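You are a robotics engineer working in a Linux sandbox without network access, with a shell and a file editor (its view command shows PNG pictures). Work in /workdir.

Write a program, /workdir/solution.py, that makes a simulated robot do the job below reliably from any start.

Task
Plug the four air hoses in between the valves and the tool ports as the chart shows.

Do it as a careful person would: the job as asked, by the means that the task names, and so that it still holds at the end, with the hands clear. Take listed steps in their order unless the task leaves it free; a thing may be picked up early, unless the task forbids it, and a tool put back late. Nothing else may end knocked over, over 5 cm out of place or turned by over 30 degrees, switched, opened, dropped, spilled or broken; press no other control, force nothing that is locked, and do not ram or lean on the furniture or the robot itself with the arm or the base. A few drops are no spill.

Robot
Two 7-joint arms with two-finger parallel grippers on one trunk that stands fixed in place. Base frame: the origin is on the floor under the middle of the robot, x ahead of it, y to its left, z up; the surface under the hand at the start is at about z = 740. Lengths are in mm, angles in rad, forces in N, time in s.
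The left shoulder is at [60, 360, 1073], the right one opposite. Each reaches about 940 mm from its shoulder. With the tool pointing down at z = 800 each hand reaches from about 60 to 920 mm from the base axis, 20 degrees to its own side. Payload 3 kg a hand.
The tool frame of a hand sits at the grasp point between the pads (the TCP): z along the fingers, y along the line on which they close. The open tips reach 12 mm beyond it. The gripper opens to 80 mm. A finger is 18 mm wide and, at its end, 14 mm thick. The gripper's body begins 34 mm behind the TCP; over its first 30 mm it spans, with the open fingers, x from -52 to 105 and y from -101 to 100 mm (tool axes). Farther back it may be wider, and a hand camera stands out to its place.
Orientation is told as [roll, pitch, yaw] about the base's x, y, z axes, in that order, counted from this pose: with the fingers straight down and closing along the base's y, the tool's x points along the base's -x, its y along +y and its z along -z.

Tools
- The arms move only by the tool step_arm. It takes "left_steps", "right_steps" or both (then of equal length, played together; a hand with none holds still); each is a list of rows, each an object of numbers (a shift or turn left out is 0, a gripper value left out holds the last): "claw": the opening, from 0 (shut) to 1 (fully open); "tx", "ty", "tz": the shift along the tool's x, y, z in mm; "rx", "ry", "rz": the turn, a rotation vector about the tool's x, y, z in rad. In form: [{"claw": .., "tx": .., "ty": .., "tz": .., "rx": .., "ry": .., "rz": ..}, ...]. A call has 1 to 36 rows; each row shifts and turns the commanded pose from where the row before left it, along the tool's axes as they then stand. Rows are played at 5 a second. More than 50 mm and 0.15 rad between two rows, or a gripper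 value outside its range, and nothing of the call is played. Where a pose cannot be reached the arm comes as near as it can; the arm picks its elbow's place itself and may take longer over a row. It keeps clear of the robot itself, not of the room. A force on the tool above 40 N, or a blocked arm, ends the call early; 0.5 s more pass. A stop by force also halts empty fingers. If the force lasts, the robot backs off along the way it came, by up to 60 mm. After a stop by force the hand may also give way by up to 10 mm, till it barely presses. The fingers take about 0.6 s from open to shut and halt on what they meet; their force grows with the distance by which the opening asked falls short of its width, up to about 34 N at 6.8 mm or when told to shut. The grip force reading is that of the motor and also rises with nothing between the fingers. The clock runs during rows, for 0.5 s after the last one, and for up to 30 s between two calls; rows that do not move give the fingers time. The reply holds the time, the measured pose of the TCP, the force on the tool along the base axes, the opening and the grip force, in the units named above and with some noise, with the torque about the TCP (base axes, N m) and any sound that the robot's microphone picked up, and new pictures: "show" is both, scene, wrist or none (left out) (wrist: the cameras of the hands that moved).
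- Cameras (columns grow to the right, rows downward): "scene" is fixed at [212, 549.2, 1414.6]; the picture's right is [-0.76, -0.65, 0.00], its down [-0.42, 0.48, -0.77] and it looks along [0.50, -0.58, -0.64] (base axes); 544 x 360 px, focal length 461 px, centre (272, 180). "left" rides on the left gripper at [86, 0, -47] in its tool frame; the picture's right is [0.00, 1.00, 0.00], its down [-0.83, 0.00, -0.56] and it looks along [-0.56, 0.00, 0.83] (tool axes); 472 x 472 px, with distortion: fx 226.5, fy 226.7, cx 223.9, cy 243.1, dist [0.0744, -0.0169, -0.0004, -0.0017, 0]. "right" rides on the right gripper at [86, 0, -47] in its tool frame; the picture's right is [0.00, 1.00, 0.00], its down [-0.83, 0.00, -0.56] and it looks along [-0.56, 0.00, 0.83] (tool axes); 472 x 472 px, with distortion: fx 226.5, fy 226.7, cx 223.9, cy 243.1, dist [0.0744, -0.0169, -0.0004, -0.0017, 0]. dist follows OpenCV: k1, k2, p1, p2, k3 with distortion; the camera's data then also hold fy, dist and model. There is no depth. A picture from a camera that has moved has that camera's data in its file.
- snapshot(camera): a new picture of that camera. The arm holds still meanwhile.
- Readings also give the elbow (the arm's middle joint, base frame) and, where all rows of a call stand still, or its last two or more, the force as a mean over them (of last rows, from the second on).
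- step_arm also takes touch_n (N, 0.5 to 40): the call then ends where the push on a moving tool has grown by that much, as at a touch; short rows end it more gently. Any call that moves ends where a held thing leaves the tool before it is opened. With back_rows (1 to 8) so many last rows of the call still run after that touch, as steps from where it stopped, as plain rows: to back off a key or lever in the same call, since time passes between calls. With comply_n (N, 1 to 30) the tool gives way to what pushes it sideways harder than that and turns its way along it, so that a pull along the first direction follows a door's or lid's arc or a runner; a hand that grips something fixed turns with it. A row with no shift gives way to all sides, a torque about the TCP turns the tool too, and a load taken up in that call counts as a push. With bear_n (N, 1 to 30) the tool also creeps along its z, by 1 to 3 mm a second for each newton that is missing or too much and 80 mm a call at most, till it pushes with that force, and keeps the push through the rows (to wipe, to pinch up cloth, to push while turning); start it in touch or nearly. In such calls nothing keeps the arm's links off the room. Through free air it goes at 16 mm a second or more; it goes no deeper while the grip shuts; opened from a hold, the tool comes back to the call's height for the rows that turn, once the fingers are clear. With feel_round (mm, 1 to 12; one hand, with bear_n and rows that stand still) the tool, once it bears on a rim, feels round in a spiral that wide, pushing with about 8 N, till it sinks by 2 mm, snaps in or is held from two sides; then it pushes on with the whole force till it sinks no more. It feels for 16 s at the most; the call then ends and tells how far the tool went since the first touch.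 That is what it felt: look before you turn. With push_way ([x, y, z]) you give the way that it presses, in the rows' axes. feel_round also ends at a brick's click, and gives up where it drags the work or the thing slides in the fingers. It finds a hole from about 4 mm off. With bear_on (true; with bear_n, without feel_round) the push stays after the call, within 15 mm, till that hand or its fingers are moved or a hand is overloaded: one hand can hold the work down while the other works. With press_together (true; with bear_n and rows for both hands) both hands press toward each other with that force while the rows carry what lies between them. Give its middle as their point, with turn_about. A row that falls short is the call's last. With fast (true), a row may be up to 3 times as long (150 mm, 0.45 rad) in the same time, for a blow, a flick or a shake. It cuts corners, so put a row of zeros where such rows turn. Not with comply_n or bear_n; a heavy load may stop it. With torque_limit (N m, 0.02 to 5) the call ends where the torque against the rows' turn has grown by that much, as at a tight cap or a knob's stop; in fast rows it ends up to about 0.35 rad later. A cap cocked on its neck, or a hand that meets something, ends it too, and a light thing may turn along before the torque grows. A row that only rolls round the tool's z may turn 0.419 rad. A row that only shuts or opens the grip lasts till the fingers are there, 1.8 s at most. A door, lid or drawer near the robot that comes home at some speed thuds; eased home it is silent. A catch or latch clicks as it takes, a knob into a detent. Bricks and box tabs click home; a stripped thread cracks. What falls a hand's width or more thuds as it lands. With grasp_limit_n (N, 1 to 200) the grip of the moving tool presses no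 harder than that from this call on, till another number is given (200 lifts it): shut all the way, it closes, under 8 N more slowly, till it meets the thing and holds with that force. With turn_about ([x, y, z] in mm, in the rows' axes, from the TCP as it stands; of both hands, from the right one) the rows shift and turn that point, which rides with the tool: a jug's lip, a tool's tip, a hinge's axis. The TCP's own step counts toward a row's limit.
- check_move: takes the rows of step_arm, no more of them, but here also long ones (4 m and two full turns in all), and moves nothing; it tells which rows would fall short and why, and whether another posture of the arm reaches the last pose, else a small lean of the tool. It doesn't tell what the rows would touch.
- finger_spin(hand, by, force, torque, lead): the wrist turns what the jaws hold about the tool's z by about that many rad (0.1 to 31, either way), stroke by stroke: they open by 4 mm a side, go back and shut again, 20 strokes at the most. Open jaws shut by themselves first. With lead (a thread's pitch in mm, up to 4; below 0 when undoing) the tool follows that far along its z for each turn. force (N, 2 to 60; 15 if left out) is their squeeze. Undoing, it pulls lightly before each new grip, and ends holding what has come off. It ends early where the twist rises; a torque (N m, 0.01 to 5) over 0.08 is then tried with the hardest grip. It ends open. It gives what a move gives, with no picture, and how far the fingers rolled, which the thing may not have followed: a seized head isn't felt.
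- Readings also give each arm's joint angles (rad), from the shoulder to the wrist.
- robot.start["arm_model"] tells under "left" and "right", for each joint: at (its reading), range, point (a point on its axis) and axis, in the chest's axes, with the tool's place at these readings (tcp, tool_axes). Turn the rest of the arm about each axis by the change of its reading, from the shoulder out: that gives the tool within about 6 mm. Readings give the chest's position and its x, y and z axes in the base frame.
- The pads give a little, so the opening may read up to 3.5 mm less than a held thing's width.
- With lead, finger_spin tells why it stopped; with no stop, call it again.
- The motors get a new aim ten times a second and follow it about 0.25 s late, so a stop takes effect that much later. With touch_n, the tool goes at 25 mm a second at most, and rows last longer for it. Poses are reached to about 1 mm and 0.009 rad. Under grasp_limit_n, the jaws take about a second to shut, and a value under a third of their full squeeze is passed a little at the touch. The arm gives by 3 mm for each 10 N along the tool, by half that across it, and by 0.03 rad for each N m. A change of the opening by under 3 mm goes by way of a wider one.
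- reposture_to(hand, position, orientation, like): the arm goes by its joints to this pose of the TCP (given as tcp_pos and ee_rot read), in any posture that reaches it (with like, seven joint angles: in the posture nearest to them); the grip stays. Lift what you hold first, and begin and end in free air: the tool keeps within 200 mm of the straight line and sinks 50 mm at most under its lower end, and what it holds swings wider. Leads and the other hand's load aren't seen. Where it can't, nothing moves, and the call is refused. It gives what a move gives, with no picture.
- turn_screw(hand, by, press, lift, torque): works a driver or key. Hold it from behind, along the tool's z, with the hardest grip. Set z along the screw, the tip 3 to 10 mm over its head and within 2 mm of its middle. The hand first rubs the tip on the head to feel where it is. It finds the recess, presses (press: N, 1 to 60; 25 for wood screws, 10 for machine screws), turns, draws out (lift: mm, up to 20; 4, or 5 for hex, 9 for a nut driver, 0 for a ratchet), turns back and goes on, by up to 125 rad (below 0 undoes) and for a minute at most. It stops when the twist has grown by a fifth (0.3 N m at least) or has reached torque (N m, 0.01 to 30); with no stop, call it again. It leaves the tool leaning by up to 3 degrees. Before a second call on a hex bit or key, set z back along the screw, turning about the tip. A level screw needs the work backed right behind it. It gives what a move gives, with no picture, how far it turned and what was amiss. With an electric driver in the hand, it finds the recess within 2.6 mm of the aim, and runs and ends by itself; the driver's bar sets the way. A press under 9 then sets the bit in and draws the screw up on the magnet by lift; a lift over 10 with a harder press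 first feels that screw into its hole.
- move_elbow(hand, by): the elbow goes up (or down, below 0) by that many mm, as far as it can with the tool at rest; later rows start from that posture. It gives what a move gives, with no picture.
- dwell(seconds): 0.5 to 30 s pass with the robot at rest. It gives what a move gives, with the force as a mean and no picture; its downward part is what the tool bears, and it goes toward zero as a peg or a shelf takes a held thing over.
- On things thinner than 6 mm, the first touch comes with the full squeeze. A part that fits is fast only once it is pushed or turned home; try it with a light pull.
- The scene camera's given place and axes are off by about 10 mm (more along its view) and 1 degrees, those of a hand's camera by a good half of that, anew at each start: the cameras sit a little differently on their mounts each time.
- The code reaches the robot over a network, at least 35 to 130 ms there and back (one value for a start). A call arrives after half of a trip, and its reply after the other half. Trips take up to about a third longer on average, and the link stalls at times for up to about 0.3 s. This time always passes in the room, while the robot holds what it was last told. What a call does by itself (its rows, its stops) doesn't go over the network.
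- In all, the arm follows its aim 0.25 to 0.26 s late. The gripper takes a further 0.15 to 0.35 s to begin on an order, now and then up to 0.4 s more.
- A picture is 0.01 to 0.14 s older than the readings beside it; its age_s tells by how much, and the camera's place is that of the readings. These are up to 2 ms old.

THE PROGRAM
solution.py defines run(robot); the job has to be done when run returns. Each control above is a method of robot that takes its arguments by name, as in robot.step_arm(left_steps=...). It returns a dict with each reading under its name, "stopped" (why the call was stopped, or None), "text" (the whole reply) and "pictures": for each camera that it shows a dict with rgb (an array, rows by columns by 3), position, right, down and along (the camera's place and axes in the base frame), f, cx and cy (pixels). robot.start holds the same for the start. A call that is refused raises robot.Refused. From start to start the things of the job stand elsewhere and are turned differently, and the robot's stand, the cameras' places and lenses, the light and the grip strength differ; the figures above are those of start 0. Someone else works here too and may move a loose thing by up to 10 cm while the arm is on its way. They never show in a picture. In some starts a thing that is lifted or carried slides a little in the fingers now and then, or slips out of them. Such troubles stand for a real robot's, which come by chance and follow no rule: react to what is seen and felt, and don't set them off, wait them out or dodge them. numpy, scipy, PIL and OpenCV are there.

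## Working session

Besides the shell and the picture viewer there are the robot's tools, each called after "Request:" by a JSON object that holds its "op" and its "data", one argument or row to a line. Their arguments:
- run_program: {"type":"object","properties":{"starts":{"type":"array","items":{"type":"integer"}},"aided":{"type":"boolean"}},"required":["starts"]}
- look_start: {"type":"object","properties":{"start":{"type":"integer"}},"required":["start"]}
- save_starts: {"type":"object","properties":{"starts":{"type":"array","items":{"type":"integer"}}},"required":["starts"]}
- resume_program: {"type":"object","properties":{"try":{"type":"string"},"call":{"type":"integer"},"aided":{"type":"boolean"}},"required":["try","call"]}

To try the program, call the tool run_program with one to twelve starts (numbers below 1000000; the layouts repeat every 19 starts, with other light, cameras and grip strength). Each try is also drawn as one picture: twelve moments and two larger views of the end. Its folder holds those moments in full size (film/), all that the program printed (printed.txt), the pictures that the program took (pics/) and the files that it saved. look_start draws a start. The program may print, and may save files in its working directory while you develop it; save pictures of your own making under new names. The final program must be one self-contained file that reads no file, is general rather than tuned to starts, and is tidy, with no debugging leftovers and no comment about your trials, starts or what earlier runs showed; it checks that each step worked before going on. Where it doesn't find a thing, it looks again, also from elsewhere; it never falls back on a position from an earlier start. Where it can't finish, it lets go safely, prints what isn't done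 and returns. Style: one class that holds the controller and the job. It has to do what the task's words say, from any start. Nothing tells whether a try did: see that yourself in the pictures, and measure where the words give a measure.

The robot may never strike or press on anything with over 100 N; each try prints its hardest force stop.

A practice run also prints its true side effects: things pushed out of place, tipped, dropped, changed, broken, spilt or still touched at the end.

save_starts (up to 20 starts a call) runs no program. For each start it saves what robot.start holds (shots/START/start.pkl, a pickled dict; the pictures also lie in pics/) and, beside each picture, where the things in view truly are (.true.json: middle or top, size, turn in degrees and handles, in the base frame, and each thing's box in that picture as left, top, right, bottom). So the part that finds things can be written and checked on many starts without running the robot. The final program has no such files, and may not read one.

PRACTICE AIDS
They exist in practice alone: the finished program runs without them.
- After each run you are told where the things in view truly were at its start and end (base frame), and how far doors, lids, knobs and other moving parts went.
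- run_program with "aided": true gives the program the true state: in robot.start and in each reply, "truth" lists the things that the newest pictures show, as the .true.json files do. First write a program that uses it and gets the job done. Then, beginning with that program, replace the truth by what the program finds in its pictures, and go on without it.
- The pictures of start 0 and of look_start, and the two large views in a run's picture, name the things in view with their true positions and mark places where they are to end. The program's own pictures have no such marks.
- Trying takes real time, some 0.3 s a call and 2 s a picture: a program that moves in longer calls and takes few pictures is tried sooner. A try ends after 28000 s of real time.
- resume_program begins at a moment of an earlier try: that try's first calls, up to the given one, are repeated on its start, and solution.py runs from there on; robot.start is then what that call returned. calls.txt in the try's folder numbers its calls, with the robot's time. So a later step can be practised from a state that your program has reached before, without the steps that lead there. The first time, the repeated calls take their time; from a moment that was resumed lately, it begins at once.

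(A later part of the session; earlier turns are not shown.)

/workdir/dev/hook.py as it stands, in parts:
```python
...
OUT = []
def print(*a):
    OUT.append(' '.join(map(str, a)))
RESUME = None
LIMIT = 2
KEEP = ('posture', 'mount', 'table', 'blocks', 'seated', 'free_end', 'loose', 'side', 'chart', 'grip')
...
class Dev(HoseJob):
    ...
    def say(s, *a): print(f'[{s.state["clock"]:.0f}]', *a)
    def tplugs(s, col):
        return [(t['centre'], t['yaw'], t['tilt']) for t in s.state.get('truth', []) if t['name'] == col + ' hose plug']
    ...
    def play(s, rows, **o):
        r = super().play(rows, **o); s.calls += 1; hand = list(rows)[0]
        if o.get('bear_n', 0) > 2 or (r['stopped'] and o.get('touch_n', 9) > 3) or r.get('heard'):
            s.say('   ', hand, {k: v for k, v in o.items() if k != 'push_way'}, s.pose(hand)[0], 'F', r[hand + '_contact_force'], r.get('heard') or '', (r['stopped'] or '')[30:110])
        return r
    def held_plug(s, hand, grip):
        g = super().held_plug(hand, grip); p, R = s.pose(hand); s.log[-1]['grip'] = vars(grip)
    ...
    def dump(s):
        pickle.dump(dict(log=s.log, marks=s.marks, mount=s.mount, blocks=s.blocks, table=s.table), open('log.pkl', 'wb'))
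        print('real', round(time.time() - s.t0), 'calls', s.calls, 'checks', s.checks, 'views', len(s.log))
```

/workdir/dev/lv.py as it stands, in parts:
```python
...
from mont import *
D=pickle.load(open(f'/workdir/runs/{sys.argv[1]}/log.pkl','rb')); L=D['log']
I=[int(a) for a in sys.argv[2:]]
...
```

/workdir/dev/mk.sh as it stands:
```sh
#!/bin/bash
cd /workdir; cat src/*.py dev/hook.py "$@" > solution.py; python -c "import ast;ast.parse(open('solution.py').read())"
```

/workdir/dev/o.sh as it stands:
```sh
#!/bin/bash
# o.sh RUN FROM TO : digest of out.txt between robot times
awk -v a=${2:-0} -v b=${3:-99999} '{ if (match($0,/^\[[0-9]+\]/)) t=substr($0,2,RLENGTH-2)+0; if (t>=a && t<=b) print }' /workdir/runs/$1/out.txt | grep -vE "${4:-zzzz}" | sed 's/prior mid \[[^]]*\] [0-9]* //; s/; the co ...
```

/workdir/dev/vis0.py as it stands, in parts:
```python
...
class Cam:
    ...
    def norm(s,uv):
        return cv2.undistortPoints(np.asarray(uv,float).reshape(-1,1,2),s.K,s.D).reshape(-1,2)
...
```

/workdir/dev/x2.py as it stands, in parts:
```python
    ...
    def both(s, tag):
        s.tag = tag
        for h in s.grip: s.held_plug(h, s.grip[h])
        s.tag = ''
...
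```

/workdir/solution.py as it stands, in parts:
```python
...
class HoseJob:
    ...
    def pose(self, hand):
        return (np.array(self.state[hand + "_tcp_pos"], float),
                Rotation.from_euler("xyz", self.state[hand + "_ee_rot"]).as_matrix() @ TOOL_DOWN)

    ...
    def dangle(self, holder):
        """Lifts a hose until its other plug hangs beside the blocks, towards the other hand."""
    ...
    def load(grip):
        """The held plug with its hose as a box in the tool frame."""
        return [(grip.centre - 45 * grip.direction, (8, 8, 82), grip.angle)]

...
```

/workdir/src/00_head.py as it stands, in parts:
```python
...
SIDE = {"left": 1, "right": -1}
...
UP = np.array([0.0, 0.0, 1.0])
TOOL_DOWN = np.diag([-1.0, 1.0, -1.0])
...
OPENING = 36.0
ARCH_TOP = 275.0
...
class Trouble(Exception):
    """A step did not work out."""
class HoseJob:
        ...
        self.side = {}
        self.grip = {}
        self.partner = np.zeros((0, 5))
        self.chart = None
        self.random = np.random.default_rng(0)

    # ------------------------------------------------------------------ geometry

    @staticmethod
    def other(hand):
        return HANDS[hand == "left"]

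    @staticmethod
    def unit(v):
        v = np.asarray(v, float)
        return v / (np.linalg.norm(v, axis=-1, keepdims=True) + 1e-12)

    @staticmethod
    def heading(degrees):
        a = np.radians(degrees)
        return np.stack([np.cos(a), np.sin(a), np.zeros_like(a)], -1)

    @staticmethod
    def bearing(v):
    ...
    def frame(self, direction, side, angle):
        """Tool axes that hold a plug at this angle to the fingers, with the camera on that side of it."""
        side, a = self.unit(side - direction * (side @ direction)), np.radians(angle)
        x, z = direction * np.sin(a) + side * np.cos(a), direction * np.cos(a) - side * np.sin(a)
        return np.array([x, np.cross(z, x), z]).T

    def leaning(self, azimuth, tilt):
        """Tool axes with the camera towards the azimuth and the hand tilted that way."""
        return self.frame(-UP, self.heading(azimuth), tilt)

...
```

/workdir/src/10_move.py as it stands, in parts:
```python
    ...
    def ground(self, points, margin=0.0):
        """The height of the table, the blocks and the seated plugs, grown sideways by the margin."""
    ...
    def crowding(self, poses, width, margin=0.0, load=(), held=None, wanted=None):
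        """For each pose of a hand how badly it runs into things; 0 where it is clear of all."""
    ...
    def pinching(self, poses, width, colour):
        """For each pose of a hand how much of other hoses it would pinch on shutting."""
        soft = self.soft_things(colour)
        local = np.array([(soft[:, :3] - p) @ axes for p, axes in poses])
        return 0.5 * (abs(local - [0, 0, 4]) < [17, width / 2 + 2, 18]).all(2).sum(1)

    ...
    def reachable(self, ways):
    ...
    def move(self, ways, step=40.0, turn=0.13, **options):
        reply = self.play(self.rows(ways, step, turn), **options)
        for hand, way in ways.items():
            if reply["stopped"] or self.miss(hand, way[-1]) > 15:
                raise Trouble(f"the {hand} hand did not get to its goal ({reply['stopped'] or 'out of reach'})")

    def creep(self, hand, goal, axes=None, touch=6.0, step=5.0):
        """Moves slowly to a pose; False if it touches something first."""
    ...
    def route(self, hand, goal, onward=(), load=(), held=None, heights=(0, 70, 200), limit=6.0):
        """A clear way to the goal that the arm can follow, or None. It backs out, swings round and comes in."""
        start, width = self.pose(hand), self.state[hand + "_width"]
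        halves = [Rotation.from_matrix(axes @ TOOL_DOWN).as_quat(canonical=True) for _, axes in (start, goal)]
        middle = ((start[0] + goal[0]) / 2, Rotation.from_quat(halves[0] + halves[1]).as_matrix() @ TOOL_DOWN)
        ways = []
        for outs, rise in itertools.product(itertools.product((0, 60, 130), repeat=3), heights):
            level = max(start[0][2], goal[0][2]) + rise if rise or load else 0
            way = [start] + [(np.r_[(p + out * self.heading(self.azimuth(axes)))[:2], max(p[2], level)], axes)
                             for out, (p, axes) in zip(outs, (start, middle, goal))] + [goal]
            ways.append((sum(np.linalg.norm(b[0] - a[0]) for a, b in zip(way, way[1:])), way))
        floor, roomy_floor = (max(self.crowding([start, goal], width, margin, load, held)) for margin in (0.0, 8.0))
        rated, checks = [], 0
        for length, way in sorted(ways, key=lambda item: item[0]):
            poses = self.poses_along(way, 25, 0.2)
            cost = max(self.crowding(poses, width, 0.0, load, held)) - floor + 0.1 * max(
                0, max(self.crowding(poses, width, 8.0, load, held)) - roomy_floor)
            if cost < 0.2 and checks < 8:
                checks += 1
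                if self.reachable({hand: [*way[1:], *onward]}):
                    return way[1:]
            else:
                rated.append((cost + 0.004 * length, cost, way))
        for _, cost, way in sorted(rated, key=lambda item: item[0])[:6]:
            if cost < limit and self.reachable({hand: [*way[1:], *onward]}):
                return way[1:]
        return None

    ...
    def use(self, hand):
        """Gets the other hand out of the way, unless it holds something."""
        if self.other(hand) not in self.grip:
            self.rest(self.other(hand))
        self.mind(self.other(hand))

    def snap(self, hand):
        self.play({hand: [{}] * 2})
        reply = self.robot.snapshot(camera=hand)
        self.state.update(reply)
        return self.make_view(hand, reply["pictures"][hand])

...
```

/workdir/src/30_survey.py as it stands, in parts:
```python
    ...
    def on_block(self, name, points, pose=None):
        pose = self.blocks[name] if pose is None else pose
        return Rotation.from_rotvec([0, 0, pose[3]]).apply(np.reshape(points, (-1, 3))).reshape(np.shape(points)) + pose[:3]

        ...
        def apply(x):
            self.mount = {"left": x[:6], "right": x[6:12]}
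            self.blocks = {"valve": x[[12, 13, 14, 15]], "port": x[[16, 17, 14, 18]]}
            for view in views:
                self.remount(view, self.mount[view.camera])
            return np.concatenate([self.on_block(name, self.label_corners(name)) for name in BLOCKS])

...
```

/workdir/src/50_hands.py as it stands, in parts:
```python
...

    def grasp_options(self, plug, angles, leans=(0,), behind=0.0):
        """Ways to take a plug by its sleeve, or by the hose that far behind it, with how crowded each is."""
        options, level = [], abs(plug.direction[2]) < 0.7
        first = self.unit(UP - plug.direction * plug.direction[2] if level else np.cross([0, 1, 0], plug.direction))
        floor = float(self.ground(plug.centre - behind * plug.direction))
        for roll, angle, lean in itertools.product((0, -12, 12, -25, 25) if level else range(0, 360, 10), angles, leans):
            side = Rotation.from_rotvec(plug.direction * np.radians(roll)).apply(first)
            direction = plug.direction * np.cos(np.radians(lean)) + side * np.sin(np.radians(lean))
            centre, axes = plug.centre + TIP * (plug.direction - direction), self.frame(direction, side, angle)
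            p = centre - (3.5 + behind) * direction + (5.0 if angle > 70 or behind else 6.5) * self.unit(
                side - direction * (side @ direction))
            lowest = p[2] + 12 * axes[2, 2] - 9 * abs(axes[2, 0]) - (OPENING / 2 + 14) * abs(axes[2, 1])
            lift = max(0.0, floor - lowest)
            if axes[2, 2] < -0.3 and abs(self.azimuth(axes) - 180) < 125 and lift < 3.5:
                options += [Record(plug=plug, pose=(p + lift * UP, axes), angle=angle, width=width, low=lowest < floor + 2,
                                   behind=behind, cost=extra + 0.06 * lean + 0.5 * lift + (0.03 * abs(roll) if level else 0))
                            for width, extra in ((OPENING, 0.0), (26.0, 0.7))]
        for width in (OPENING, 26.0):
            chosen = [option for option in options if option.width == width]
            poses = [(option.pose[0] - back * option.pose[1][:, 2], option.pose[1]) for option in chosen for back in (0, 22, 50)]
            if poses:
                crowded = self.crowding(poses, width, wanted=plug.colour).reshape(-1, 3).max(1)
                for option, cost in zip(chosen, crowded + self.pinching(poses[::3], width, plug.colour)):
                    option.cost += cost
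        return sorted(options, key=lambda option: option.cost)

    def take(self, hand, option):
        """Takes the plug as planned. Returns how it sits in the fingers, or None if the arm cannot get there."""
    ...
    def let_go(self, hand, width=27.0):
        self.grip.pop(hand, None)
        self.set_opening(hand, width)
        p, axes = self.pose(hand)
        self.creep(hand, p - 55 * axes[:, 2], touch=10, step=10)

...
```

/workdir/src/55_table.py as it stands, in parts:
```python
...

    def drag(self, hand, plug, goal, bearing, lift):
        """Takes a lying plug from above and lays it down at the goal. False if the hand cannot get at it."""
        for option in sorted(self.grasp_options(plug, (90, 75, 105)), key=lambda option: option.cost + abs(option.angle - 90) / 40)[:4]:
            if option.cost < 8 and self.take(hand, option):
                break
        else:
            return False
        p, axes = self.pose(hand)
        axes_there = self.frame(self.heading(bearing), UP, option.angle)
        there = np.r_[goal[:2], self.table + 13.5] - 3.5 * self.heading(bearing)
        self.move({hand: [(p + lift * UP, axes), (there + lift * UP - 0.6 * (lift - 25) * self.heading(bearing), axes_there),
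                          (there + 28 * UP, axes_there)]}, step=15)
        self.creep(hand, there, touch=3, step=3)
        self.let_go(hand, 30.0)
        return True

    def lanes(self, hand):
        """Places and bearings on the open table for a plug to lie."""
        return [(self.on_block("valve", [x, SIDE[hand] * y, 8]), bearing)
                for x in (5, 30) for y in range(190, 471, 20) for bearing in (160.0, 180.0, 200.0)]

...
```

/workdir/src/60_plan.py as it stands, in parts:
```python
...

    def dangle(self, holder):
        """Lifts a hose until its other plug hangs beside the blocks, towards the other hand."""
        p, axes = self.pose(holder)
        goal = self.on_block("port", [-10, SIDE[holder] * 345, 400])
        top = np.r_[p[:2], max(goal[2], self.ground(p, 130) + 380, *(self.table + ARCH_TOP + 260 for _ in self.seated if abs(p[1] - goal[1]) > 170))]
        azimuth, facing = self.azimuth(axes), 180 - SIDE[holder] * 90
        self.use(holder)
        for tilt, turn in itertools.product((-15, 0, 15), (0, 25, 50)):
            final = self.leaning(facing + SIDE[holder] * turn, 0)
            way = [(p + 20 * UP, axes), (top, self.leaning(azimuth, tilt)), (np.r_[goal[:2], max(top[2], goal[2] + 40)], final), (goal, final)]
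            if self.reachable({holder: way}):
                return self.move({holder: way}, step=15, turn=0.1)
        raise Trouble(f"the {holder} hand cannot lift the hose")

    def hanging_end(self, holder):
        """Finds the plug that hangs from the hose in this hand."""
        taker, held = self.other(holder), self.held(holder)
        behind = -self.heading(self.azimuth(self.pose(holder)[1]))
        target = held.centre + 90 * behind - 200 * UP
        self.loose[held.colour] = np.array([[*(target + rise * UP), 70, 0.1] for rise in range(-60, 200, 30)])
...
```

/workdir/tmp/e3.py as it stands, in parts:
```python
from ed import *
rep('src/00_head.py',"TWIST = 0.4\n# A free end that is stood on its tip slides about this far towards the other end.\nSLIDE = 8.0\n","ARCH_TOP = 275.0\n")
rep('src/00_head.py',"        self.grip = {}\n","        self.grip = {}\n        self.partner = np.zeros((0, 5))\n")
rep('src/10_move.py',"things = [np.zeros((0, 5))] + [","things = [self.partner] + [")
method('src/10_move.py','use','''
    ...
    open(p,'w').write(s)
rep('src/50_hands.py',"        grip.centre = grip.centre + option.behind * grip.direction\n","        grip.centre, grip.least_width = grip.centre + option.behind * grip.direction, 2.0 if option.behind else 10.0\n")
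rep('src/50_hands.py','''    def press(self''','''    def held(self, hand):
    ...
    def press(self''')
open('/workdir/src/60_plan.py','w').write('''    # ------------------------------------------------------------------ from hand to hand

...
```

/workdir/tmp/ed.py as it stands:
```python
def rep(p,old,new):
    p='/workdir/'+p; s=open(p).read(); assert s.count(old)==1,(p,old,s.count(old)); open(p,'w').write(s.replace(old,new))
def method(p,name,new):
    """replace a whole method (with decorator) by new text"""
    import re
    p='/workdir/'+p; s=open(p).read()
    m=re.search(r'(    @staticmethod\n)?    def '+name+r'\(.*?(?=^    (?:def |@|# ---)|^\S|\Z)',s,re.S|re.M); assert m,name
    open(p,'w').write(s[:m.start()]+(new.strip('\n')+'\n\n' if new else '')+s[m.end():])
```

```bash
cd /workdir; dev/o.sh 023_start0 0 9999 | head -120
```

```text
[58] scan right #9 {'blue': [([612, -234], 203, 0.75), ([635, -286], 205, 0.73)], 'black': [([737, -308], 185, 0.64), ([734, -251], 182, 0.44)]}
[72] scan left #11 {'red': [([673, 351], 200, 0.75), ([693, 299], 200, 0.72)], 'yellow': [([679, 162], 180, 0.78), ([681, 218], 179, 0.74)]}
[72] == blue held [] seated 0 call 61
[86] scan right #13 {'blue': [([612, -234], 206, 0.76), ([635, -286], 205, 0.75)], 'black': [([737, -307], 185, 0.64), ([734, -251], 182, 0.46)]}
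[86] take right blue [ 638.2 -284.2 755.4] az 205 tilt 40 w 36 angle 48 behind 0 cost 0.5
[102] == blue held ['right'] seated 0 call 84
Trying again: the blue plug slipped out of the right hand
[105] RECOVER {'left': 80.1, 'right': 0.2}
[110] == blue held [] seated 0 call 90
[117] scan right #16 {'blue': [([613, -251], 184, 0.78), ([606, -224], 197, 0.74)], 'black': [([733, -249], 183, 0.69), ([737, -308], 185, 0.64)]}
[117] drag blue [ 612.9 -251. 750.7] -> [ 610.9 -319.7 748.2] 180 25
[117] drag blue [ 612.9 -251. 750.7] -> [ 635.5 -387.3 748.2] 200 25
[125] scan right #18 {'blue': [([613, -251], 184, 0.78), ([606, -224], 197, 0.73)], 'black': [([733, -248], 182, 0.67), ([737, -307], 182, 0.65)]}
[125] drag blue [ 613.1 -250.9 750.1] -> [ 610.9 -319.7 748.2] 180 25
[125] drag blue [ 613.1 -250.9 750.1] -> [ 635.5 -387.3 748.2] 200 25
[134] scan right #20 {'blue': [([613, -251], 184, 0.78), ([606, -224], 196, 0.76)], 'black': [([733, -248], 180, 0.71), ([737, -308], 185, 0.66)]}
[134] drag blue [ 613.1 -250.9 749.8] -> [ 635.8 -279.7 748.2] 180 25
[134] drag blue [ 613.1 -250.9 749.8] -> [ 635.5 -387.3 748.2] 200 25
[142] scan right #22 {'blue': [([613, -251], 184, 0.79), ([606, -224], 197, 0.74)], 'black': [([732, -249], 184, 0.7), ([737, -307], 182, 0.65)]}
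[142] drag blue [ 612.9 -251. 751. ] -> [ 610.9 -319.7 748.2] 180 25
[142] drag blue [ 612.9 -251. 751. ] -> [ 635.5 -387.3 748.2] 200 25
[151] scan right #24 {'blue': [([613, -251], 184, 0.78), ([606, -223], 197, 0.73)], 'black': [([733, -248], 183, 0.7), ([738, -307], 182, 0.66)]}
[151] drag blue [ 613.1 -250.6 749.9] -> [ 635.8 -279.7 748.2] 180 25
[151] drag blue [ 613.1 -250.6 749.9] -> [ 635.5 -387.3 748.2] 200 25
[159] scan right #26 {'blue': [([613, -251], 184, 0.79), ([606, -223], 197, 0.74)], 'black': [([734, -248], 180, 0.7), ([738, -307], 184, 0.65)]}
[159] drag blue [ 613.2 -250.7 749.5] -> [ 635.8 -279.7 748.2] 180 25
[159] drag blue [ 613.2 -250.7 749.5] -> [ 635.5 -387.3 748.2] 200 25
[168] scan right #28 {'blue': [([613, -251], 183, 0.77), ([606, -224], 197, 0.73)], 'black': [([733, -249], 184, 0.69), ([738, -308], 185, 0.64)]}
[168] drag blue [ 613.2 -250.7 750.1] -> [ 610.9 -319.7 748.2] 180 25
[168] drag blue [ 613.2 -250.7 750.1] -> [ 635.5 -387.3 748.2] 200 25
[176] scan right #30 {'blue': [([613, -251], 184, 0.78), ([606, -224], 198, 0.74)], 'black': [([733, -249], 183, 0.69), ([737, -307], 182, 0.65)]}
[176] drag blue [ 613.3 -251.1 751.2] -> [ 610.9 -319.7 748.2] 180 25
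[176] drag blue [ 613.3 -251.1 751.2] -> [ 635.5 -387.3 748.2] 200 25
Trying again: the blue hose could not be picked up
[176] RECOVER {'left': 80.1, 'right': 26.7}
[181] == blue held [] seated 0 call 156
[188] scan right #32 {'blue': [([613, -251], 184, 0.79), ([606, -224], 198, 0.74)], 'black': [([733, -249], 184, 0.71), ([737, -308], 185, 0.66)]}
[188] drag blue [ 613. -251. 750.1] -> [ 610.9 -319.7 748.2] 180 25
[188] drag blue [ 613. -251. 750.1] -> [ 635.5 -387.3 748.2] 200 25
[196] scan right #34 {'blue': [([613, -251], 184, 0.77), ([606, -224], 199, 0.72)], 'black': [([733, -248], 184, 0.7), ([737, -308], 185, 0.66)]}
[196] drag blue [ 613. -250.7 749.6] -> [ 610.9 -319.7 748.2] 180 25
[196] drag blue [ 613. -250.7 749.6] -> [ 635.5 -387.3 748.2] 200 25
[205] scan right #36 {'blue': [([613, -251], 184, 0.79), ([606, -224], 197, 0.74)], 'black': [([733, -249], 184, 0.71), ([737, -307], 182, 0.66)]}
[205] drag blue [ 613. -251.1 750.2] -> [ 635.8 -279.7 748.2] 180 25
[205] drag blue [ 613. -251.1 750.2] -> [ 635.5 -387.3 748.2] 200 25
[213] scan right #38 {'blue': [([613, -251], 184, 0.79), ([606, -224], 197, 0.75)], 'black': [([733, -249], 183, 0.7), ([737, -308], 185, 0.66)]}
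[213] drag blue [ 613.1 -250.9 750.5] -> [ 635.8 -279.7 748.2] 180 25
[213] drag blue [ 613.1 -250.9 750.5] -> [ 635.5 -387.3 748.2] 200 25
[222] scan right #40 {'blue': [([613, -251], 184, 0.78), ([606, -224], 197, 0.74)], 'black': [([733, -249], 184, 0.71), ([737, -307], 182, 0.65)]}
[222] drag blue [ 613.2 -250.9 750.6] -> [ 610.9 -319.7 748.2] 180 25
[222] drag blue [ 613.2 -250.9 750.6] -> [ 635.5 -387.3 748.2] 200 25
[231] scan right #42 {'blue': [([613, -251], 184, 0.79), ([606, -224], 197, 0.75)], 'black': [([733, -248], 184, 0.7), ([738, -307], 185, 0.65)]}
[231] drag blue [ 613.2 -250.8 750.3] -> [ 610.9 -319.7 748.2] 180 25
[231] drag blue [ 613.2 -250.8 750.3] -> [ 635.5 -387.3 748.2] 200 25
[239] scan right #44 {'blue': [([613, -251], 184, 0.77), ([606, -224], 200, 0.74)], 'black': [([733, -248], 184, 0.72), ([738, -307], 182, 0.67)]}
[239] drag blue [ 613.2 -250.9 750.3] -> [ 610.9 -319.7 748.2] 180 25
[239] drag blue [ 613.2 -250.9 750.3] -> [ 635.5 -387.3 748.2] 200 25
[248] scan right #46 {'blue': [([613, -251], 184, 0.78), ([606, -224], 197, 0.73)], 'black': [([733, -249], 184, 0.7), ([737, -308], 183, 0.63)]}
[248] drag blue [ 613.1 -251. 750.2] -> [ 610.9 -319.7 748.2] 180 25
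[248] drag blue [ 613.1 -251. 750.2] -> [ 635.5 -387.3 748.2] 200 25
Trying again: the blue hose could not be picked up
[248] RECOVER {'left': 80.1, 'right': 26.7}
t(colour)
 ~~~~~~~~~~~~^^^^^^^^
 File "solution.py", line 1172, in connect
 self.recover()
 ~~~~~~~~~~~~^^
 File "solution.py", line 1274, in recover
 if s.troubles > LIMIT: raise RuntimeError('too many')
 ^^^^^^^^^^^^^^^^^^^^^^^^^^^^^^
RuntimeError: too many

real 201 calls 111 checks 54 views 48
```

```bash
cd /workdir; python - <<'E'
import sys; sys.path.insert(0,'tmp')
from ed import *
rep('dev/hook.py',"        r = super().play(rows, **o); s.calls += 1; hand = list(rows)[0]\n","""        s.calls += 1; hand = list(rows)[0]
        try: r = super().play(rows, **o)
        except Trouble:
            s.say('SLIP', {h: (s.pose(h)[0], s.state[h + '_width'], s.state[h + '_contact_force']) for h in rows}, s.state['stopped'], s.state.get('heard')); raise
""")
E
sed -n 80,92p runs/023_start0/calls.txt; cat > dev/x3.py <<'E'

def run(robot):
    s = Dev(robot)
    try:
        s.both('x'); s.dangle('right'); s.both('y'); s.say('ok')
    except Exception:
        print(traceback.format_exc()[-100:])
    s.dump(); builtins.print('\n'.join(OUT))
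E
cat > dev/rs.sh <<'E'
#!/bin/bash
# rs.sh RUN CALL [extra]: build solution.py resuming with the program state at that checkpoint
cd /workdir; dev/mk.sh dev/x2.py $3
python - "$1" "$2" <<'F'
import sys,pickle,base64,zlib
m=pickle.load(open(f'runs/{sys.argv[1]}/log.pkl','rb'))['marks']; n=int(sys.argv[2])
s=open('solution.py').read().replace('RESUME = None',f'RESUME = ({n}, {base64.b64encode(zlib.compress(m[n])).decode()!r})')
open('solution.py','w').write(s)
F
E
dev/rs.sh 023_start0 84 dev/x3.py
```

```text
80 96.8 s step_arm
81 98.0 s step_arm
82 100.1 s step_arm
83 100.8 s step_arm
84 102.3 s step_arm
85 102.4 s check_move
86 105.1 s step_arm
87 105.2 s snapshot
88 106.7 s step_arm
89 109.5 s step_arm
90 110.2 s step_arm
91 110.3 s check_move
92 112.4 s step_arm
```

Request:
{"op": "resume_program", "data": {
  "try": "runs/023_start0",
  "call": 84,
  "aided": true
}}

```text
start 0: the program ran to its end; ended at 106 s after 4 calls; force stops 0; side effects: none; picture: runs/024_start0/film.png
truly, at the start (base frame, mm): blue air hose middle [722.0, -226.0, 762.0]; blue hose plug middle [600.0, -240.0, 748.0], turned -65.0 degrees; blue hose plug middle [623.0, -291.0, 748.0], turned -66.0 degrees; red air hose middle [784.0, 363.0, 744.0]; red hose plug middle [660.0, 347.0, 748.0], turned -70.0 degrees; red hose plug middle [680.0, 295.0, 748.0], turned -70.0 degrees; yellow air hose middle [788.0, 187.0, 744.0]; yellow hose plug middle [667.0, 218.0, 748.0], turned -91.0 degrees; yellow hose plug middle [666.0, 162.0, 748.0], turned -91.0 degrees; black air hose middle [843.0, -272.0, 744.0]; black hose plug middle [720.0, -253.0, 748.0], turned -86.0 degrees; black hose plug middle [724.0, -309.0, 748.0], turned -86.0 degrees
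truly, at the end (base frame, mm): blue air hose middle [719.0, -228.0, 756.0]; blue hose plug middle [599.0, -240.0, 749.0], turned -63.0 degrees; blue hose plug middle [613.0, -281.0, 749.0], turned -71.0 degrees; red air hose middle [784.0, 363.0, 744.0]; red hose plug middle [660.0, 347.0, 748.0], turned -70.0 degrees; red hose plug middle [680.0, 295.0, 748.0], turned -70.0 degrees; yellow air hose middle [788.0, 187.0, 744.0]; yellow hose plug middle [667.0, 218.0, 748.0], turned -91.0 degrees; yellow hose plug middle [666.0, 162.0, 748.0], turned -91.0 degrees; black air hose middle [842.0, -272.0, 744.0]; black hose plug middle [719.0, -250.0, 748.0], turned -88.0 degrees; black hose plug middle [724.0, -309.0, 748.0], turned -86.0 degrees
[103]    held #0 w=15.0 prior mid [ 7.7  0.  16.8] 48 fit [ 3.8 -0.8 18.1] 42 s=0.33 true mid [ 8.   0.1 17.1] tilt 91
[106] SLIP {'right': (array([ 637.7, -286.9,  887.8]), 0.1, [-0.5, 0.2, 2.2])} stopped in row 11 (right hand): the held thing left the tool; the commanded pose is now the measured one thud
ug slipped out of the {hand} hand")
<run_path>.Trouble: the blue plug slipped out of the right hand

real 5 calls 2 checks 1 views 1
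```

```bash
cd /workdir; cat > dev/x3.py <<'E'

def run(robot):
    s = Dev(robot); h = 'right'
    try:
        p, R = s.pose(h)
        for z in range(20, 400, 20):
            s.move({h: [(p + z * UP, R)]}, step=7); s.snap(h); T = min(s.tplugs('blue'), key=lambda t: np.linalg.norm(t[0] - s.pose(h)[0]))
            s.say(z, s.state[h + '_width'], s.state[h + '_finger_force'], s.state[h + '_contact_force'], (np.array(T[0]) - s.pose(h)[0]) @ R, T[2])
    except Exception:
        print(traceback.format_exc()[-100:])
    s.dump(); builtins.print('\n'.join(OUT))
E
dev/rs.sh 023_start0 84 dev/x3.py
```

```text
(no output)
```

Request:
{"op": "resume_program", "data": {
  "try": "runs/023_start0",
  "call": 84,
  "aided": true
}}

```text
start 0: the program ran to its end; ended at 143 s after 57 calls; force stops 0; side effects: ah blue b is still touched; picture: runs/025_start0/film.png
truly, at the start (base frame, mm): blue air hose middle [722.0, -226.0, 762.0]; blue hose plug middle [600.0, -240.0, 748.0], turned -65.0 degrees; blue hose plug middle [623.0, -291.0, 748.0], turned -66.0 degrees; red air hose middle [784.0, 363.0, 744.0]; red hose plug middle [660.0, 347.0, 748.0], turned -70.0 degrees; red hose plug middle [680.0, 295.0, 748.0], turned -70.0 degrees; yellow air hose middle [788.0, 187.0, 744.0]; yellow hose plug middle [667.0, 218.0, 748.0], turned -91.0 degrees; yellow hose plug middle [666.0, 162.0, 748.0], turned -91.0 degrees; black air hose middle [843.0, -272.0, 744.0]; black hose plug middle [720.0, -253.0, 748.0], turned -86.0 degrees; black hose plug middle [724.0, -309.0, 748.0], turned -86.0 degrees
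truly, at the end (base frame, mm): blue air hose middle [735.0, -245.0, 998.0]; blue hose plug middle [699.0, -182.0, 816.0], turned 168.0 degrees; blue hose plug middle [622.0, -292.0, 1129.0], turned -66.0 degrees; red air hose middle [784.0, 363.0, 744.0]; red hose plug middle [660.0, 347.0, 748.0], turned -70.0 degrees; red hose plug middle [680.0, 295.0, 748.0], turned -70.0 degrees; yellow air hose middle [788.0, 187.0, 744.0]; yellow hose plug middle [667.0, 218.0, 748.0], turned -91.0 degrees; yellow hose plug middle [666.0, 162.0, 748.0], turned -91.0 degrees; black air hose middle [843.0, -272.0, 744.0]; black hose plug middle [720.0, -253.0, 748.0], turned -86.0 degrees; black hose plug middle [724.0, -309.0, 748.0], turned -86.0 degrees
[104] 20 15.0 33.6 [-0.3, 0.3, -0.7] [ 8.  -0.3 16.5] 91
[107] 40 15.0 34.0 [0.3, 0.7, 0.1] [ 8.5  0.1 16.5] 91
[109] 60 15.0 34.0 [-0.2, 0.2, -0.1] [ 7.8 -0.3 16.5] 91
[111] 80 15.0 33.7 [0.4, -0.5, -0.2] [ 7.8  0.5 17.1] 91
[113] 100 15.0 34.2 [-0.3, -0.2, -0.5] [ 8.1  0.5 16.6] 91
[115] 120 15.0 34.3 [-0.1, 0.1, -0.7] [ 8.2  0.5 17.1] 91
[117] 140 15.0 34.2 [0.4, -0.3, -1.2] [ 8.  -0.4 16.4] 91
[120] 160 15.0 34.3 [1.3, 0.6, -0.7] [ 8.2  0.  17. ] 91
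[122] 180 15.0 34.2 [0.9, 0.3, -0.1] [ 7.9  0.1 16.6] 91
[124] 200 15.0 33.6 [0.3, 0.1, -0.2] [ 8.7 -0.  16.5] 91
[126] 220 15.0 33.6 [-0.1, -0.1, -0.6] [ 8.3 -0.1 16.7] 91
[128] 240 15.0 33.6 [1.1, 0.0, -0.6] [ 7.7  0.1 16.7] 91
[130] 260 15.0 33.8 [-0.4, 0.8, -0.5] [ 8.1  0.5 16.5] 91
[132] 280 15.0 34.0 [-0.4, 0.1, 0.0] [ 7.8  0.2 16.8] 90
[135] 300 15.0 33.7 [-0.7, 1.2, -1.0] [ 8.2  0.3 16.8] 91
[137] 320 15.0 33.5 [-0.2, -0.2, -1.3] [ 8.2 -0.2 16.7] 91
[139] 340 15.0 34.4 [0.2, -0.2, -0.7] [ 7.9  0.3 15.9] 91
[141] 360 15.0 34.2 [0.3, 0.0, -0.5] [ 8.3  0.8 16.6] 91
[143] 380 15.0 34.0 [-0.9, 0.5, -0.9] [ 8.5 -0.  16.7] 91
real 51 calls 38 checks 0 views 19
```

```bash
cd /workdir; cd tmp; python - <<'E'
from ed import *
method('src/50_hands.py','grasp_options','''
    def grasp_options(self, plug, angles, behind=0.0):
        """Ways to take a plug by its sleeve, or by the hose that far behind it; the least crowded first.

        At an angle over 180 the camera is on the hose's side of the fingers."""
        options, direction, level = [], plug.direction, abs(plug.direction[2]) < 0.7
        first = self.unit(UP - direction * direction[2] if level else np.cross([0, 1, 0], direction))
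        floor, widths = float(self.ground(plug.centre - behind * direction)), (26.0, 16.0) if behind else (OPENING, 26.0, 21.0)
        for roll, angle in itertools.product((0, -12, 12, -25, 25) if level else range(0, 360, 10), angles):
            side = Rotation.from_rotvec(direction * np.radians(roll)).apply(first)
            axes = self.frame(direction, side, angle) if angle < 180 else self.frame(-direction, side, angle - 180)
            p = plug.centre - (3.5 + behind) * direction + (5.0 if angle > 70 or behind else 6.5) * side
            lowest = p[2] + 12 * axes[2, 2] - 9 * abs(axes[2, 0]) - (OPENING / 2 + 14) * abs(axes[2, 1])
            lift = max(0.0, floor - lowest)
            if axes[2, 2] < -0.3 and abs(self.azimuth(axes) - 180) < 125 and lift < 3.5:
                options += [Record(plug=plug, pose=(p + lift * UP, axes), angle=angle, width=width, low=lowest < floor + 2,
                                   behind=behind, cost=0.8 * rank + 0.5 * lift + (0.03 * abs(roll) if level else 0))
                            for rank, width in enumerate(widths)]
        for width in widths if options else ():
            chosen = [option for option in options if option.width == width]
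            poses = [(option.pose[0] - back * option.pose[1][:, 2], option.pose[1]) for option in chosen for back in (0, 22, 50)]
            crowded = self.crowding(poses, width, wanted=plug.colour).reshape(-1, 3).max(1)
            for option, cost in zip(chosen, crowded + self.pinching(poses[::3], width, plug.colour)):
                option.cost += cost
        return sorted(options, key=lambda option: option.cost)
''')
method('src/55_table.py','drag','''
    def drag(self, hand, plug, goal, bearing, lift):
        """Takes a lying plug from above and lays it down at the goal. False if the hand cannot get at it."""
        options = [option for behind in (0, 20, 40) for option in self.grasp_options(plug, (90, 75, 105, 270), behind)]
        options.sort(key=lambda option: option.cost + abs(option.angle - 90) / 40 + np.sqrt(option.behind / 8))
        option = next((option for option in options[:6] if option.cost < 15 and self.take(hand, option)), None)
        if option is None:
            return False
        p, axes = self.pose(hand)
        if option.angle > 180:
            bearing = self.bearing(plug.direction) + 120 * np.sign(180 - self.bearing(plug.direction)) - self.azimuth(axes) + 180
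        axes_there = self.frame(self.heading(bearing + 180 * (option.angle > 180)), UP, option.angle % 180)
        there = np.r_[goal[:2], self.table + 13.5] - (3.5 + option.behind) * self.heading(bearing)
        over = there + lift * UP - 0.6 * (lift - 25) * self.heading(bearing)
        self.move({hand: [(p + lift * UP, axes), ((p + lift * UP + over) / 2, self.midway(axes, axes_there)), (over, axes_there),
                          (there + 28 * UP, axes_there)]}, step=15)
        self.creep(hand, there, touch=3, step=3)
        self.let_go(hand, min(30.0, option.width))
        return True
''')
rep('src/55_table.py',"bearing = self.bearing(plug.direction) + 120 * np.sign(180 - self.bearing(plug.direction)) - self.azimuth(axes) + 180","bearing = 120.0 * np.sign(plug.direction[1] or 1)")
rep('src/10_move.py','''        halves = [Rotation.from_matrix(axes @ TOOL_DOWN).as_quat(canonical=True) for _, axes in (start, goal)]
        middle = ((start[0] + goal[0]) / 2, Rotation.from_quat(halves[0] + halves[1]).as_matrix() @ TOOL_DOWN)
        ways = []
''','''        middle, ways = ((start[0] + goal[0]) / 2, self.midway(start[1], goal[1])), []
''')
rep('src/00_head.py','''    @staticmethod
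    def azimuth(''','''    @staticmethod
    def midway(one, other):
        """The tool axes half way between two others, the way round that the wrist can turn."""
        turns = Rotation.from_matrix(np.array([one, other]) @ TOOL_DOWN).as_quat(canonical=True)
        return Rotation.from_quat(turns.sum(0)).as_matrix() @ TOOL_DOWN

    @staticmethod
    def azimuth(''')
method('src/60_plan.py','dangle','''
    def dangle(self, holder):
        """Lifts a hose until its other plug hangs beside the blocks, towards the other hand."""
        p, axes = self.pose(holder)
        goal = self.on_block("port", [-10, SIDE[holder] * 345, 400])
        if self.ground(p, 30) > self.table or SIDE[holder] * (goal[1] - p[1]) > 200:
            level = self.table + ARCH_TOP + 260
            stops = [np.r_[p[:2], level], np.r_[goal[:2], level]]
        else:
            stops = [np.r_[goal[0], p[1], max(p[2], goal[2] - 60)], goal + 30 * UP]
        azimuth, facing = self.azimuth(axes), 180 - SIDE[holder] * 90
        self.use(holder)
        for tilt, turn in itertools.product((-15, 0, 15), (0, 25, 50)):
            final = self.leaning(facing + SIDE[holder] * turn, 0)
            way = [(p + 20 * UP, axes), (stops[0], self.leaning(azimuth, tilt)), (stops[1], final), (goal, final)]
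            if self.reachable({holder: way}):
                return self.move({holder: way}, step=15, turn=0.1)
        raise Trouble(f"the {holder} hand cannot lift the hose")
''')
E
cd ..; sed -i 's/^LIMIT = 2/LIMIT = 4/' dev/hook.py; dev/rs.sh 023_start0 61
```

```text
(no output)
```

Request:
{"op": "resume_program", "data": {
  "try": "runs/023_start0",
  "call": 61,
  "aided": true
}}

```text
start 0: the program ran to its end; ended at 822 s after 562 calls; force stops 0; side effects: none; picture: runs/026_start0/film.png
truly, at the start (base frame, mm): blue air hose middle [722.0, -226.0, 762.0]; blue hose plug middle [600.0, -240.0, 748.0], turned -65.0 degrees; blue hose plug middle [623.0, -291.0, 748.0], turned -66.0 degrees; red air hose middle [784.0, 363.0, 744.0]; red hose plug middle [660.0, 347.0, 748.0], turned -70.0 degrees; red hose plug middle [680.0, 295.0, 748.0], turned -70.0 degrees; yellow air hose middle [788.0, 187.0, 744.0]; yellow hose plug middle [667.0, 218.0, 748.0], turned -91.0 degrees; yellow hose plug middle [666.0, 162.0, 748.0], turned -91.0 degrees; black air hose middle [843.0, -272.0, 744.0]; black hose plug middle [720.0, -253.0, 748.0], turned -86.0 degrees; black hose plug middle [724.0, -309.0, 748.0], turned -86.0 degrees
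truly, at the end (base frame, mm): blue air hose middle [713.0, 2.0, 914.0]; blue hose plug middle [652.0, 40.0, 797.0], turned -48.0 degrees; blue hose plug middle [764.0, -12.0, 797.0], turned -15.0 degrees; red air hose middle [705.0, 22.0, 915.0]; red hose plug middle [764.0, 64.0, 797.0], turned -142.0 degrees; red hose plug middle [652.0, -20.0, 797.0], turned -169.0 degrees; yellow air hose middle [713.0, -127.0, 914.0]; yellow hose plug middle [653.0, -80.0, 797.0], turned -98.0 degrees; yellow hose plug middle [764.0, -164.0, 797.0], turned -84.0 degrees; black air hose middle [715.0, -118.0, 913.0]; black hose plug middle [652.0, -140.0, 797.0], turned -14.0 degrees; black hose plug middle [764.0, -88.0, 797.0], turned -20.0 degrees
seated 8 ['Trying again: the blue plug slipped out of the right hand', 'Trying again: the yellow plug slipped out of the left hand', 'Trying again: the red plug slipped out of the left hand', 'real 782 calls 327 checks 136 views 74']
```

```bash
cd /workdir; dev/o.sh 026_start0 0 9999 | head -100
```

```text
[72] == blue held [] seated 0 call 61
[86] scan right #0 {'blue': [([612, -233], 203, 0.75), ([635, -286], 205, 0.75)], 'black': [([738, -307], 182, 0.65), ([734, -251], 182, 0.45)]}
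[86] take right blue [ 638.3 -284.2 755.1] az 205 tilt 41 w 36 angle 48 behind 0 cost 0.3
[102] == blue held ['right'] seated 0 call 84
[105] SLIP {'right': (array([ 667.3, -284.1, 890.3]), 0.1, [-0.9, 0, 2.4])} stopped in row 12 (right hand): the held thing left the tool
Trying again: the blue plug slipped out of the right hand
[105] RECOVER {'left': 80.1, 'right': 0.1}
[109] == blue held [] seated 0 call 89
[115] scan right #3 {'blue': [([617, -235], 205, 0.77), ([633, -279], 202, 0.74)], 'black': [([734, -250], 182, 0.66), ([737, -308], 185, 0.65)]}
[115] drag blue [ 632.6 -278.9 749.1] -> [ 610.9 -339.7 748.2] 200 25
[115] take right blue [ 635.9 -277.6 754.2] az 202 tilt 15 w 36 angle 105 behind 0 cost 1
[149] scan right #6 {'blue': [([609, -237], 181, 0.76), ([612, -336], 199, 0.73)], 'black': [([737, -307], 182, 0.66), ([733, -246], 182, 0.58)]}
[149] take right blue [ 615.1 -334.5 756.2] az 199 tilt 41 w 36 angle 48 behind 0 cost 0
[165] == blue held ['right'] seated 0 call 134
[191] hanging #[9, 10, 11, 12] [ 666.5 -312.3 985.2] -1 27 0.48 [([664, -311, 985], -36, 26), ([713, -407, 1125], 3, 52)]
[191] take left blue [ 663.3 -299.5 997.8] az 127 tilt 72 w 36 angle 48 behind 0 cost 0
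[203] == blue held ['right', 'left'] seated 0 call 160
[204] held #14 w=14.6 fit [ 8. -1.5 16.8] 50 s=0.37 true mid [ 9.9 0.2 15.6] tilt 53
[205] held #15 w=14.8 fit [ 6.6 1.2 15.9] 44 s=0.39 true mid [ 7.7 0.3 15.5] tilt 26
[217] carried left {'left': ('valve', 0), 'right': ('port', 1)} [np.float64(110), np.float64(250)] out 50 gap 86 cost 1.9
[218] held #16 w=14.8 fit [ 4.5 -1.2 19.1] 49 s=0.32 true mid [ 9.3 -0. 16.2] tilt 5
[219] held #17 w=14.8 fit [ 6.1 1.2 16.5] 45 s=0.33 true mid [ 8.5 0.5 15.2] tilt 1
[219] plug_in left ('valve', 0) 110
[220] held #18 w=14.8 fit [ 6. 1.1 16.7] 45 s=0.33 true mid [ 7.8 0.1 15.9] tilt 1
[229] left {'bear_n': 5, 'feel_round': 5} [649.5 45.6 817.8] F [1.5, -0.1, 0.3] sank
[231] left {'bear_n': 27} [649.5 45.8 812.3] F [-4.4, 2.5, 25.4] snap 
[233] left {'bear_n': 4} [649.7 45.4 813.4] F [-1.4, 1.3, -4.3] 
[238] SEATED ('valve', 0)
[238] == blue held ['right'] seated 1 call 182
[250] plug_in right ('port', 1) 250
[252] held #19 w=14.8 fit [ 7.7 1.4 16.5] 49 s=0.27 true mid [ 9.3 -0.5 16.1] tilt 5
[259] right {'bear_n': 5, 'feel_round': 5} [762.9 -16. 820.6] F [0.8, 1.3, -0.5] sank
[261] right {'bear_n': 27} [763. -16.4 814. ] F [-10.1, -3.4, 26.5] snap 
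[263] right {'bear_n': 4} [763. -16. 814.4] F [-2, -2, -10.9] 
[270] SEATED ('port', 1)
[270] == black held [] seated 2 call 199
[278] scan right #20 {'black': [([736, -245], 179, 0.67), ([738, -307], 182, 0.65)]}
[278] drag black [ 738. -307.3 746.2] -> [ 610.9 -299.7 748.2] 180 25
[278] take right black [ 741.7 -307.2 752.5] az 182 tilt 2 w 36 angle 90 behind 0 cost 0.7
[309] scan right #23 {'black': [([611, -299], 179, 0.7), ([618, -225], 170, 0.64)]}
[309] take right black [ 614.1 -298.6 755.1] az 179 tilt 42 w 36 angle 48 behind 0 cost 0.6
[324] == black held ['right'] seated 2 call 243
[346] hanging #[26, 27, 28] [ 661.6 -301.7 954.6] 2 19 0.58 [([663, -306, 955], -43, 19), ([714, -400, 1123], -1, 48)]
[346] take left black [ 657.3 -291.4 969. ] az 135 tilt 64 w 36 angle 48 behind 0 cost 0
[360] == black held ['right', 'left'] seated 2 call 265
[360] held #30 w=15 fit [11.2 -1.5 13.9] 53 s=0.28 true mid [ 7.3 0.3 16.2] tilt 48
[362] held #31 w=14.5 fit [ 8.7 0.6 19.8] 44 s=0.33 true mid [10.1 -0.2 19.4] tilt 20
[373] carried right {'left': ('valve', 3), 'right': ('port', 2)} [np.float64(160), np.float64(250)] out 100 gap 79 cost 2.6
[374] held #32 w=15 fit [12.4 1.5 13. ] 51 s=0.27 true mid [ 7.8 0.4 15.9] tilt 1
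[375] held #33 w=14.5 fit [ 9.2 0.8 19.4] 45 s=0.37 true mid [ 9.7 0.2 19.4] tilt 0
[375] plug_in right ('port', 2) 250
[376] held #34 w=15 fit [12.3 1.6 12.9] 52 s=0.27 true mid [ 7.8 0.4 15.9] tilt 1
[385] right {'bear_n': 5, 'feel_round': 5} [761. -95.6 817.9] F [-2.2, -0.8, 1] sank
[387] right {'bear_n': 27} [761.6 -95. 811.8] F [-9.9, -1.7, 25.9] snap 
[389] right {'bear_n': 4} [761.5 -94.7 812.8] F [1.3, -0.5, -7.6] 
[396] SEATED ('port', 2)
[396] == black held ['left'] seated 3 call 288
[406] plug_in left ('valve', 3) 160
[407] held #35 w=14.5 fit [ 9.5 0.9 19.4] 45 s=0.40 true mid [ 9.5 -0.2 19.1] tilt 1
[413] left {'bear_n': 5, 'feel_round': 5} [ 646.2 -137.8 822.3] F [-0.2, 0.4, 0] sank
[415] left {'bear_n': 27} [ 646. -137.9 816.1] F [-6.4, 5.5, 26.6] snap 
[417] left {'bear_n': 4} [ 645.8 -137.8 816.9] F [-0.8, -0.3, -7.6] 
[424] SEATED ('valve', 3)
[424] == yellow held [] seated 4 call 305
[432] scan left #36 {'yellow': [([680, 162], 180, 0.78), ([681, 218], 180, 0.75)], 'red': [([673, 352], 200, 0.74), ([693, 299], 201, 0.71)]}
[432] unreachable left hand would fall short: row 7 (row 7: the arm is stretched; short by 26 mm and 0.122 rad; no clear posture reaches the last pose from here; it does 
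[432] unreachable left hand would fall short: row 7 (row 7: the arm is stretched; short by 13 mm and 0.07 rad; another posture of the arm reaches the last pose)
[432] drag yellow [681.1 217.7 748.3] -> [610.8 220.3 748.2] 180 25
[432] take left yellow [684.3 217.7 753.5] az 180 tilt 3 w 36 angle 90 behind 0 cost 0
[463] scan left #39 {'yellow': [([619, 150], 192, 0.82), ([611, 221], 183, 0.81)], 'red': [([673, 351], 200, 0.75), ([692, 299], 201, 0.72)]}
[463] take left yellow [614. 220.7 755.9] az 183 tilt 40 w 36 angle 48 behind 0 cost 0
[480] == yellow held ['left'] seated 4 call 353
[482] SLIP {'left': (array([632.1, 220.5, 832.5]), 0, [-0.4, -0.2, 0.9])} stopped in row 8 (left hand): the held thing left the tool
Trying again: the yellow plug slipped out of the left hand
[482] RECOVER {'left': 0, 'right': 26.7}
[486] == yellow held [] seated 4 call 358
[492] scan left #42 {'yellow': [([619, 151], 191, 0.83), ([611, 220], 185, 0.81)], 'red': [([673, 352], 200, 0.75), ([693, 299], 200, 0.72)]}
[492] take left yellow [614.5 220.7 755.8] az 185 tilt 41 w 36 angle 48 behind 0 cost 0
[507] == yellow held ['left'] seated 4 call 378
[528] hanging #[45, 46, 47] [665.4 207.1 950.1] 175 19 0.63 [([716, 305, 1123], -179, 49), ([665, 208, 951], -137, 19)]
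[528] take right yellow [660.8 197. 964.5] az 225 tilt 64 w 36 angle 48 behind 0 cost 0.1
[541] == yellow held ['left', 'right'] seated 4 call 401
[542] held #49 w=14.6 fit [11.6 1.3 15.7] 50 s=0.38 true mid [ 9.2 0.2 16.9] tilt 49
[543] held #50 w=14.8 fit [ 9. -0.8 19.3] 44 s=0.31 true mid [ 7.8 -0.4 20.2] tilt 19
[555] carried left {'left': ('valve', 2), 'right': ('port', 3)} [np.float64(170), np.float64(280)] out 0 gap 69 cost 0.6
[556] held #51 w=14.6 fit [ 7.6 0.9 17.7] 49 s=0.44 true mid [ 8.5 -0. 17. ] tilt 2
[557] held #52 w=14.8 fit [12.1 -1.4 16.2] 39 s=0.45 true mid [ 7.9 -0.2 20.5] tilt 2
[557] plug_in left ('valve', 2) 170
[558] held #53 w=14.6 fit [ 7.5 0.9 17.8] 49 s=0.45 true mid [ 8.5 -0. 17. ] tilt 2
[570] left {'bear_n': 5, 'feel_round': 5} [647.7 -78.9 819.4] F [1.2, -0.3, -0.2] sank
[573] left {'bear_n': 27} [647. -78.9 814. ] F [-5, 3.9, 28.2] snap 
[574] left {'bear_n': 4} [647.4 -79. 814.4] F [-2.9, 0.7, -8.8] 
[581] SEATED ('valve', 2)
[581] == yellow held ['right'] seated 5 call 424
[595] plug_in right ('port', 3) 280
[596] held #54 w=14.7 fit [11.4 -1.4 16.6] 41 s=0.44 true mid [ 8.1 0.2 20. ] tilt 1
[601] right {'bear_n': 5, 'feel_round': 5} [ 765.4 -172.2 822.8] F [0.5, 0.5, -1.4] sank
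[603] right {'bear_n': 27} [ 765.8 -172.9 814.9] F [-9.9, -1.2, 26.8] snap 
[605] right {'bear_n': 4} [ 765.2 -172.7 816.3] F [1.1, -1.2, -6.2] 
[612] SEATED ('port', 3)
```

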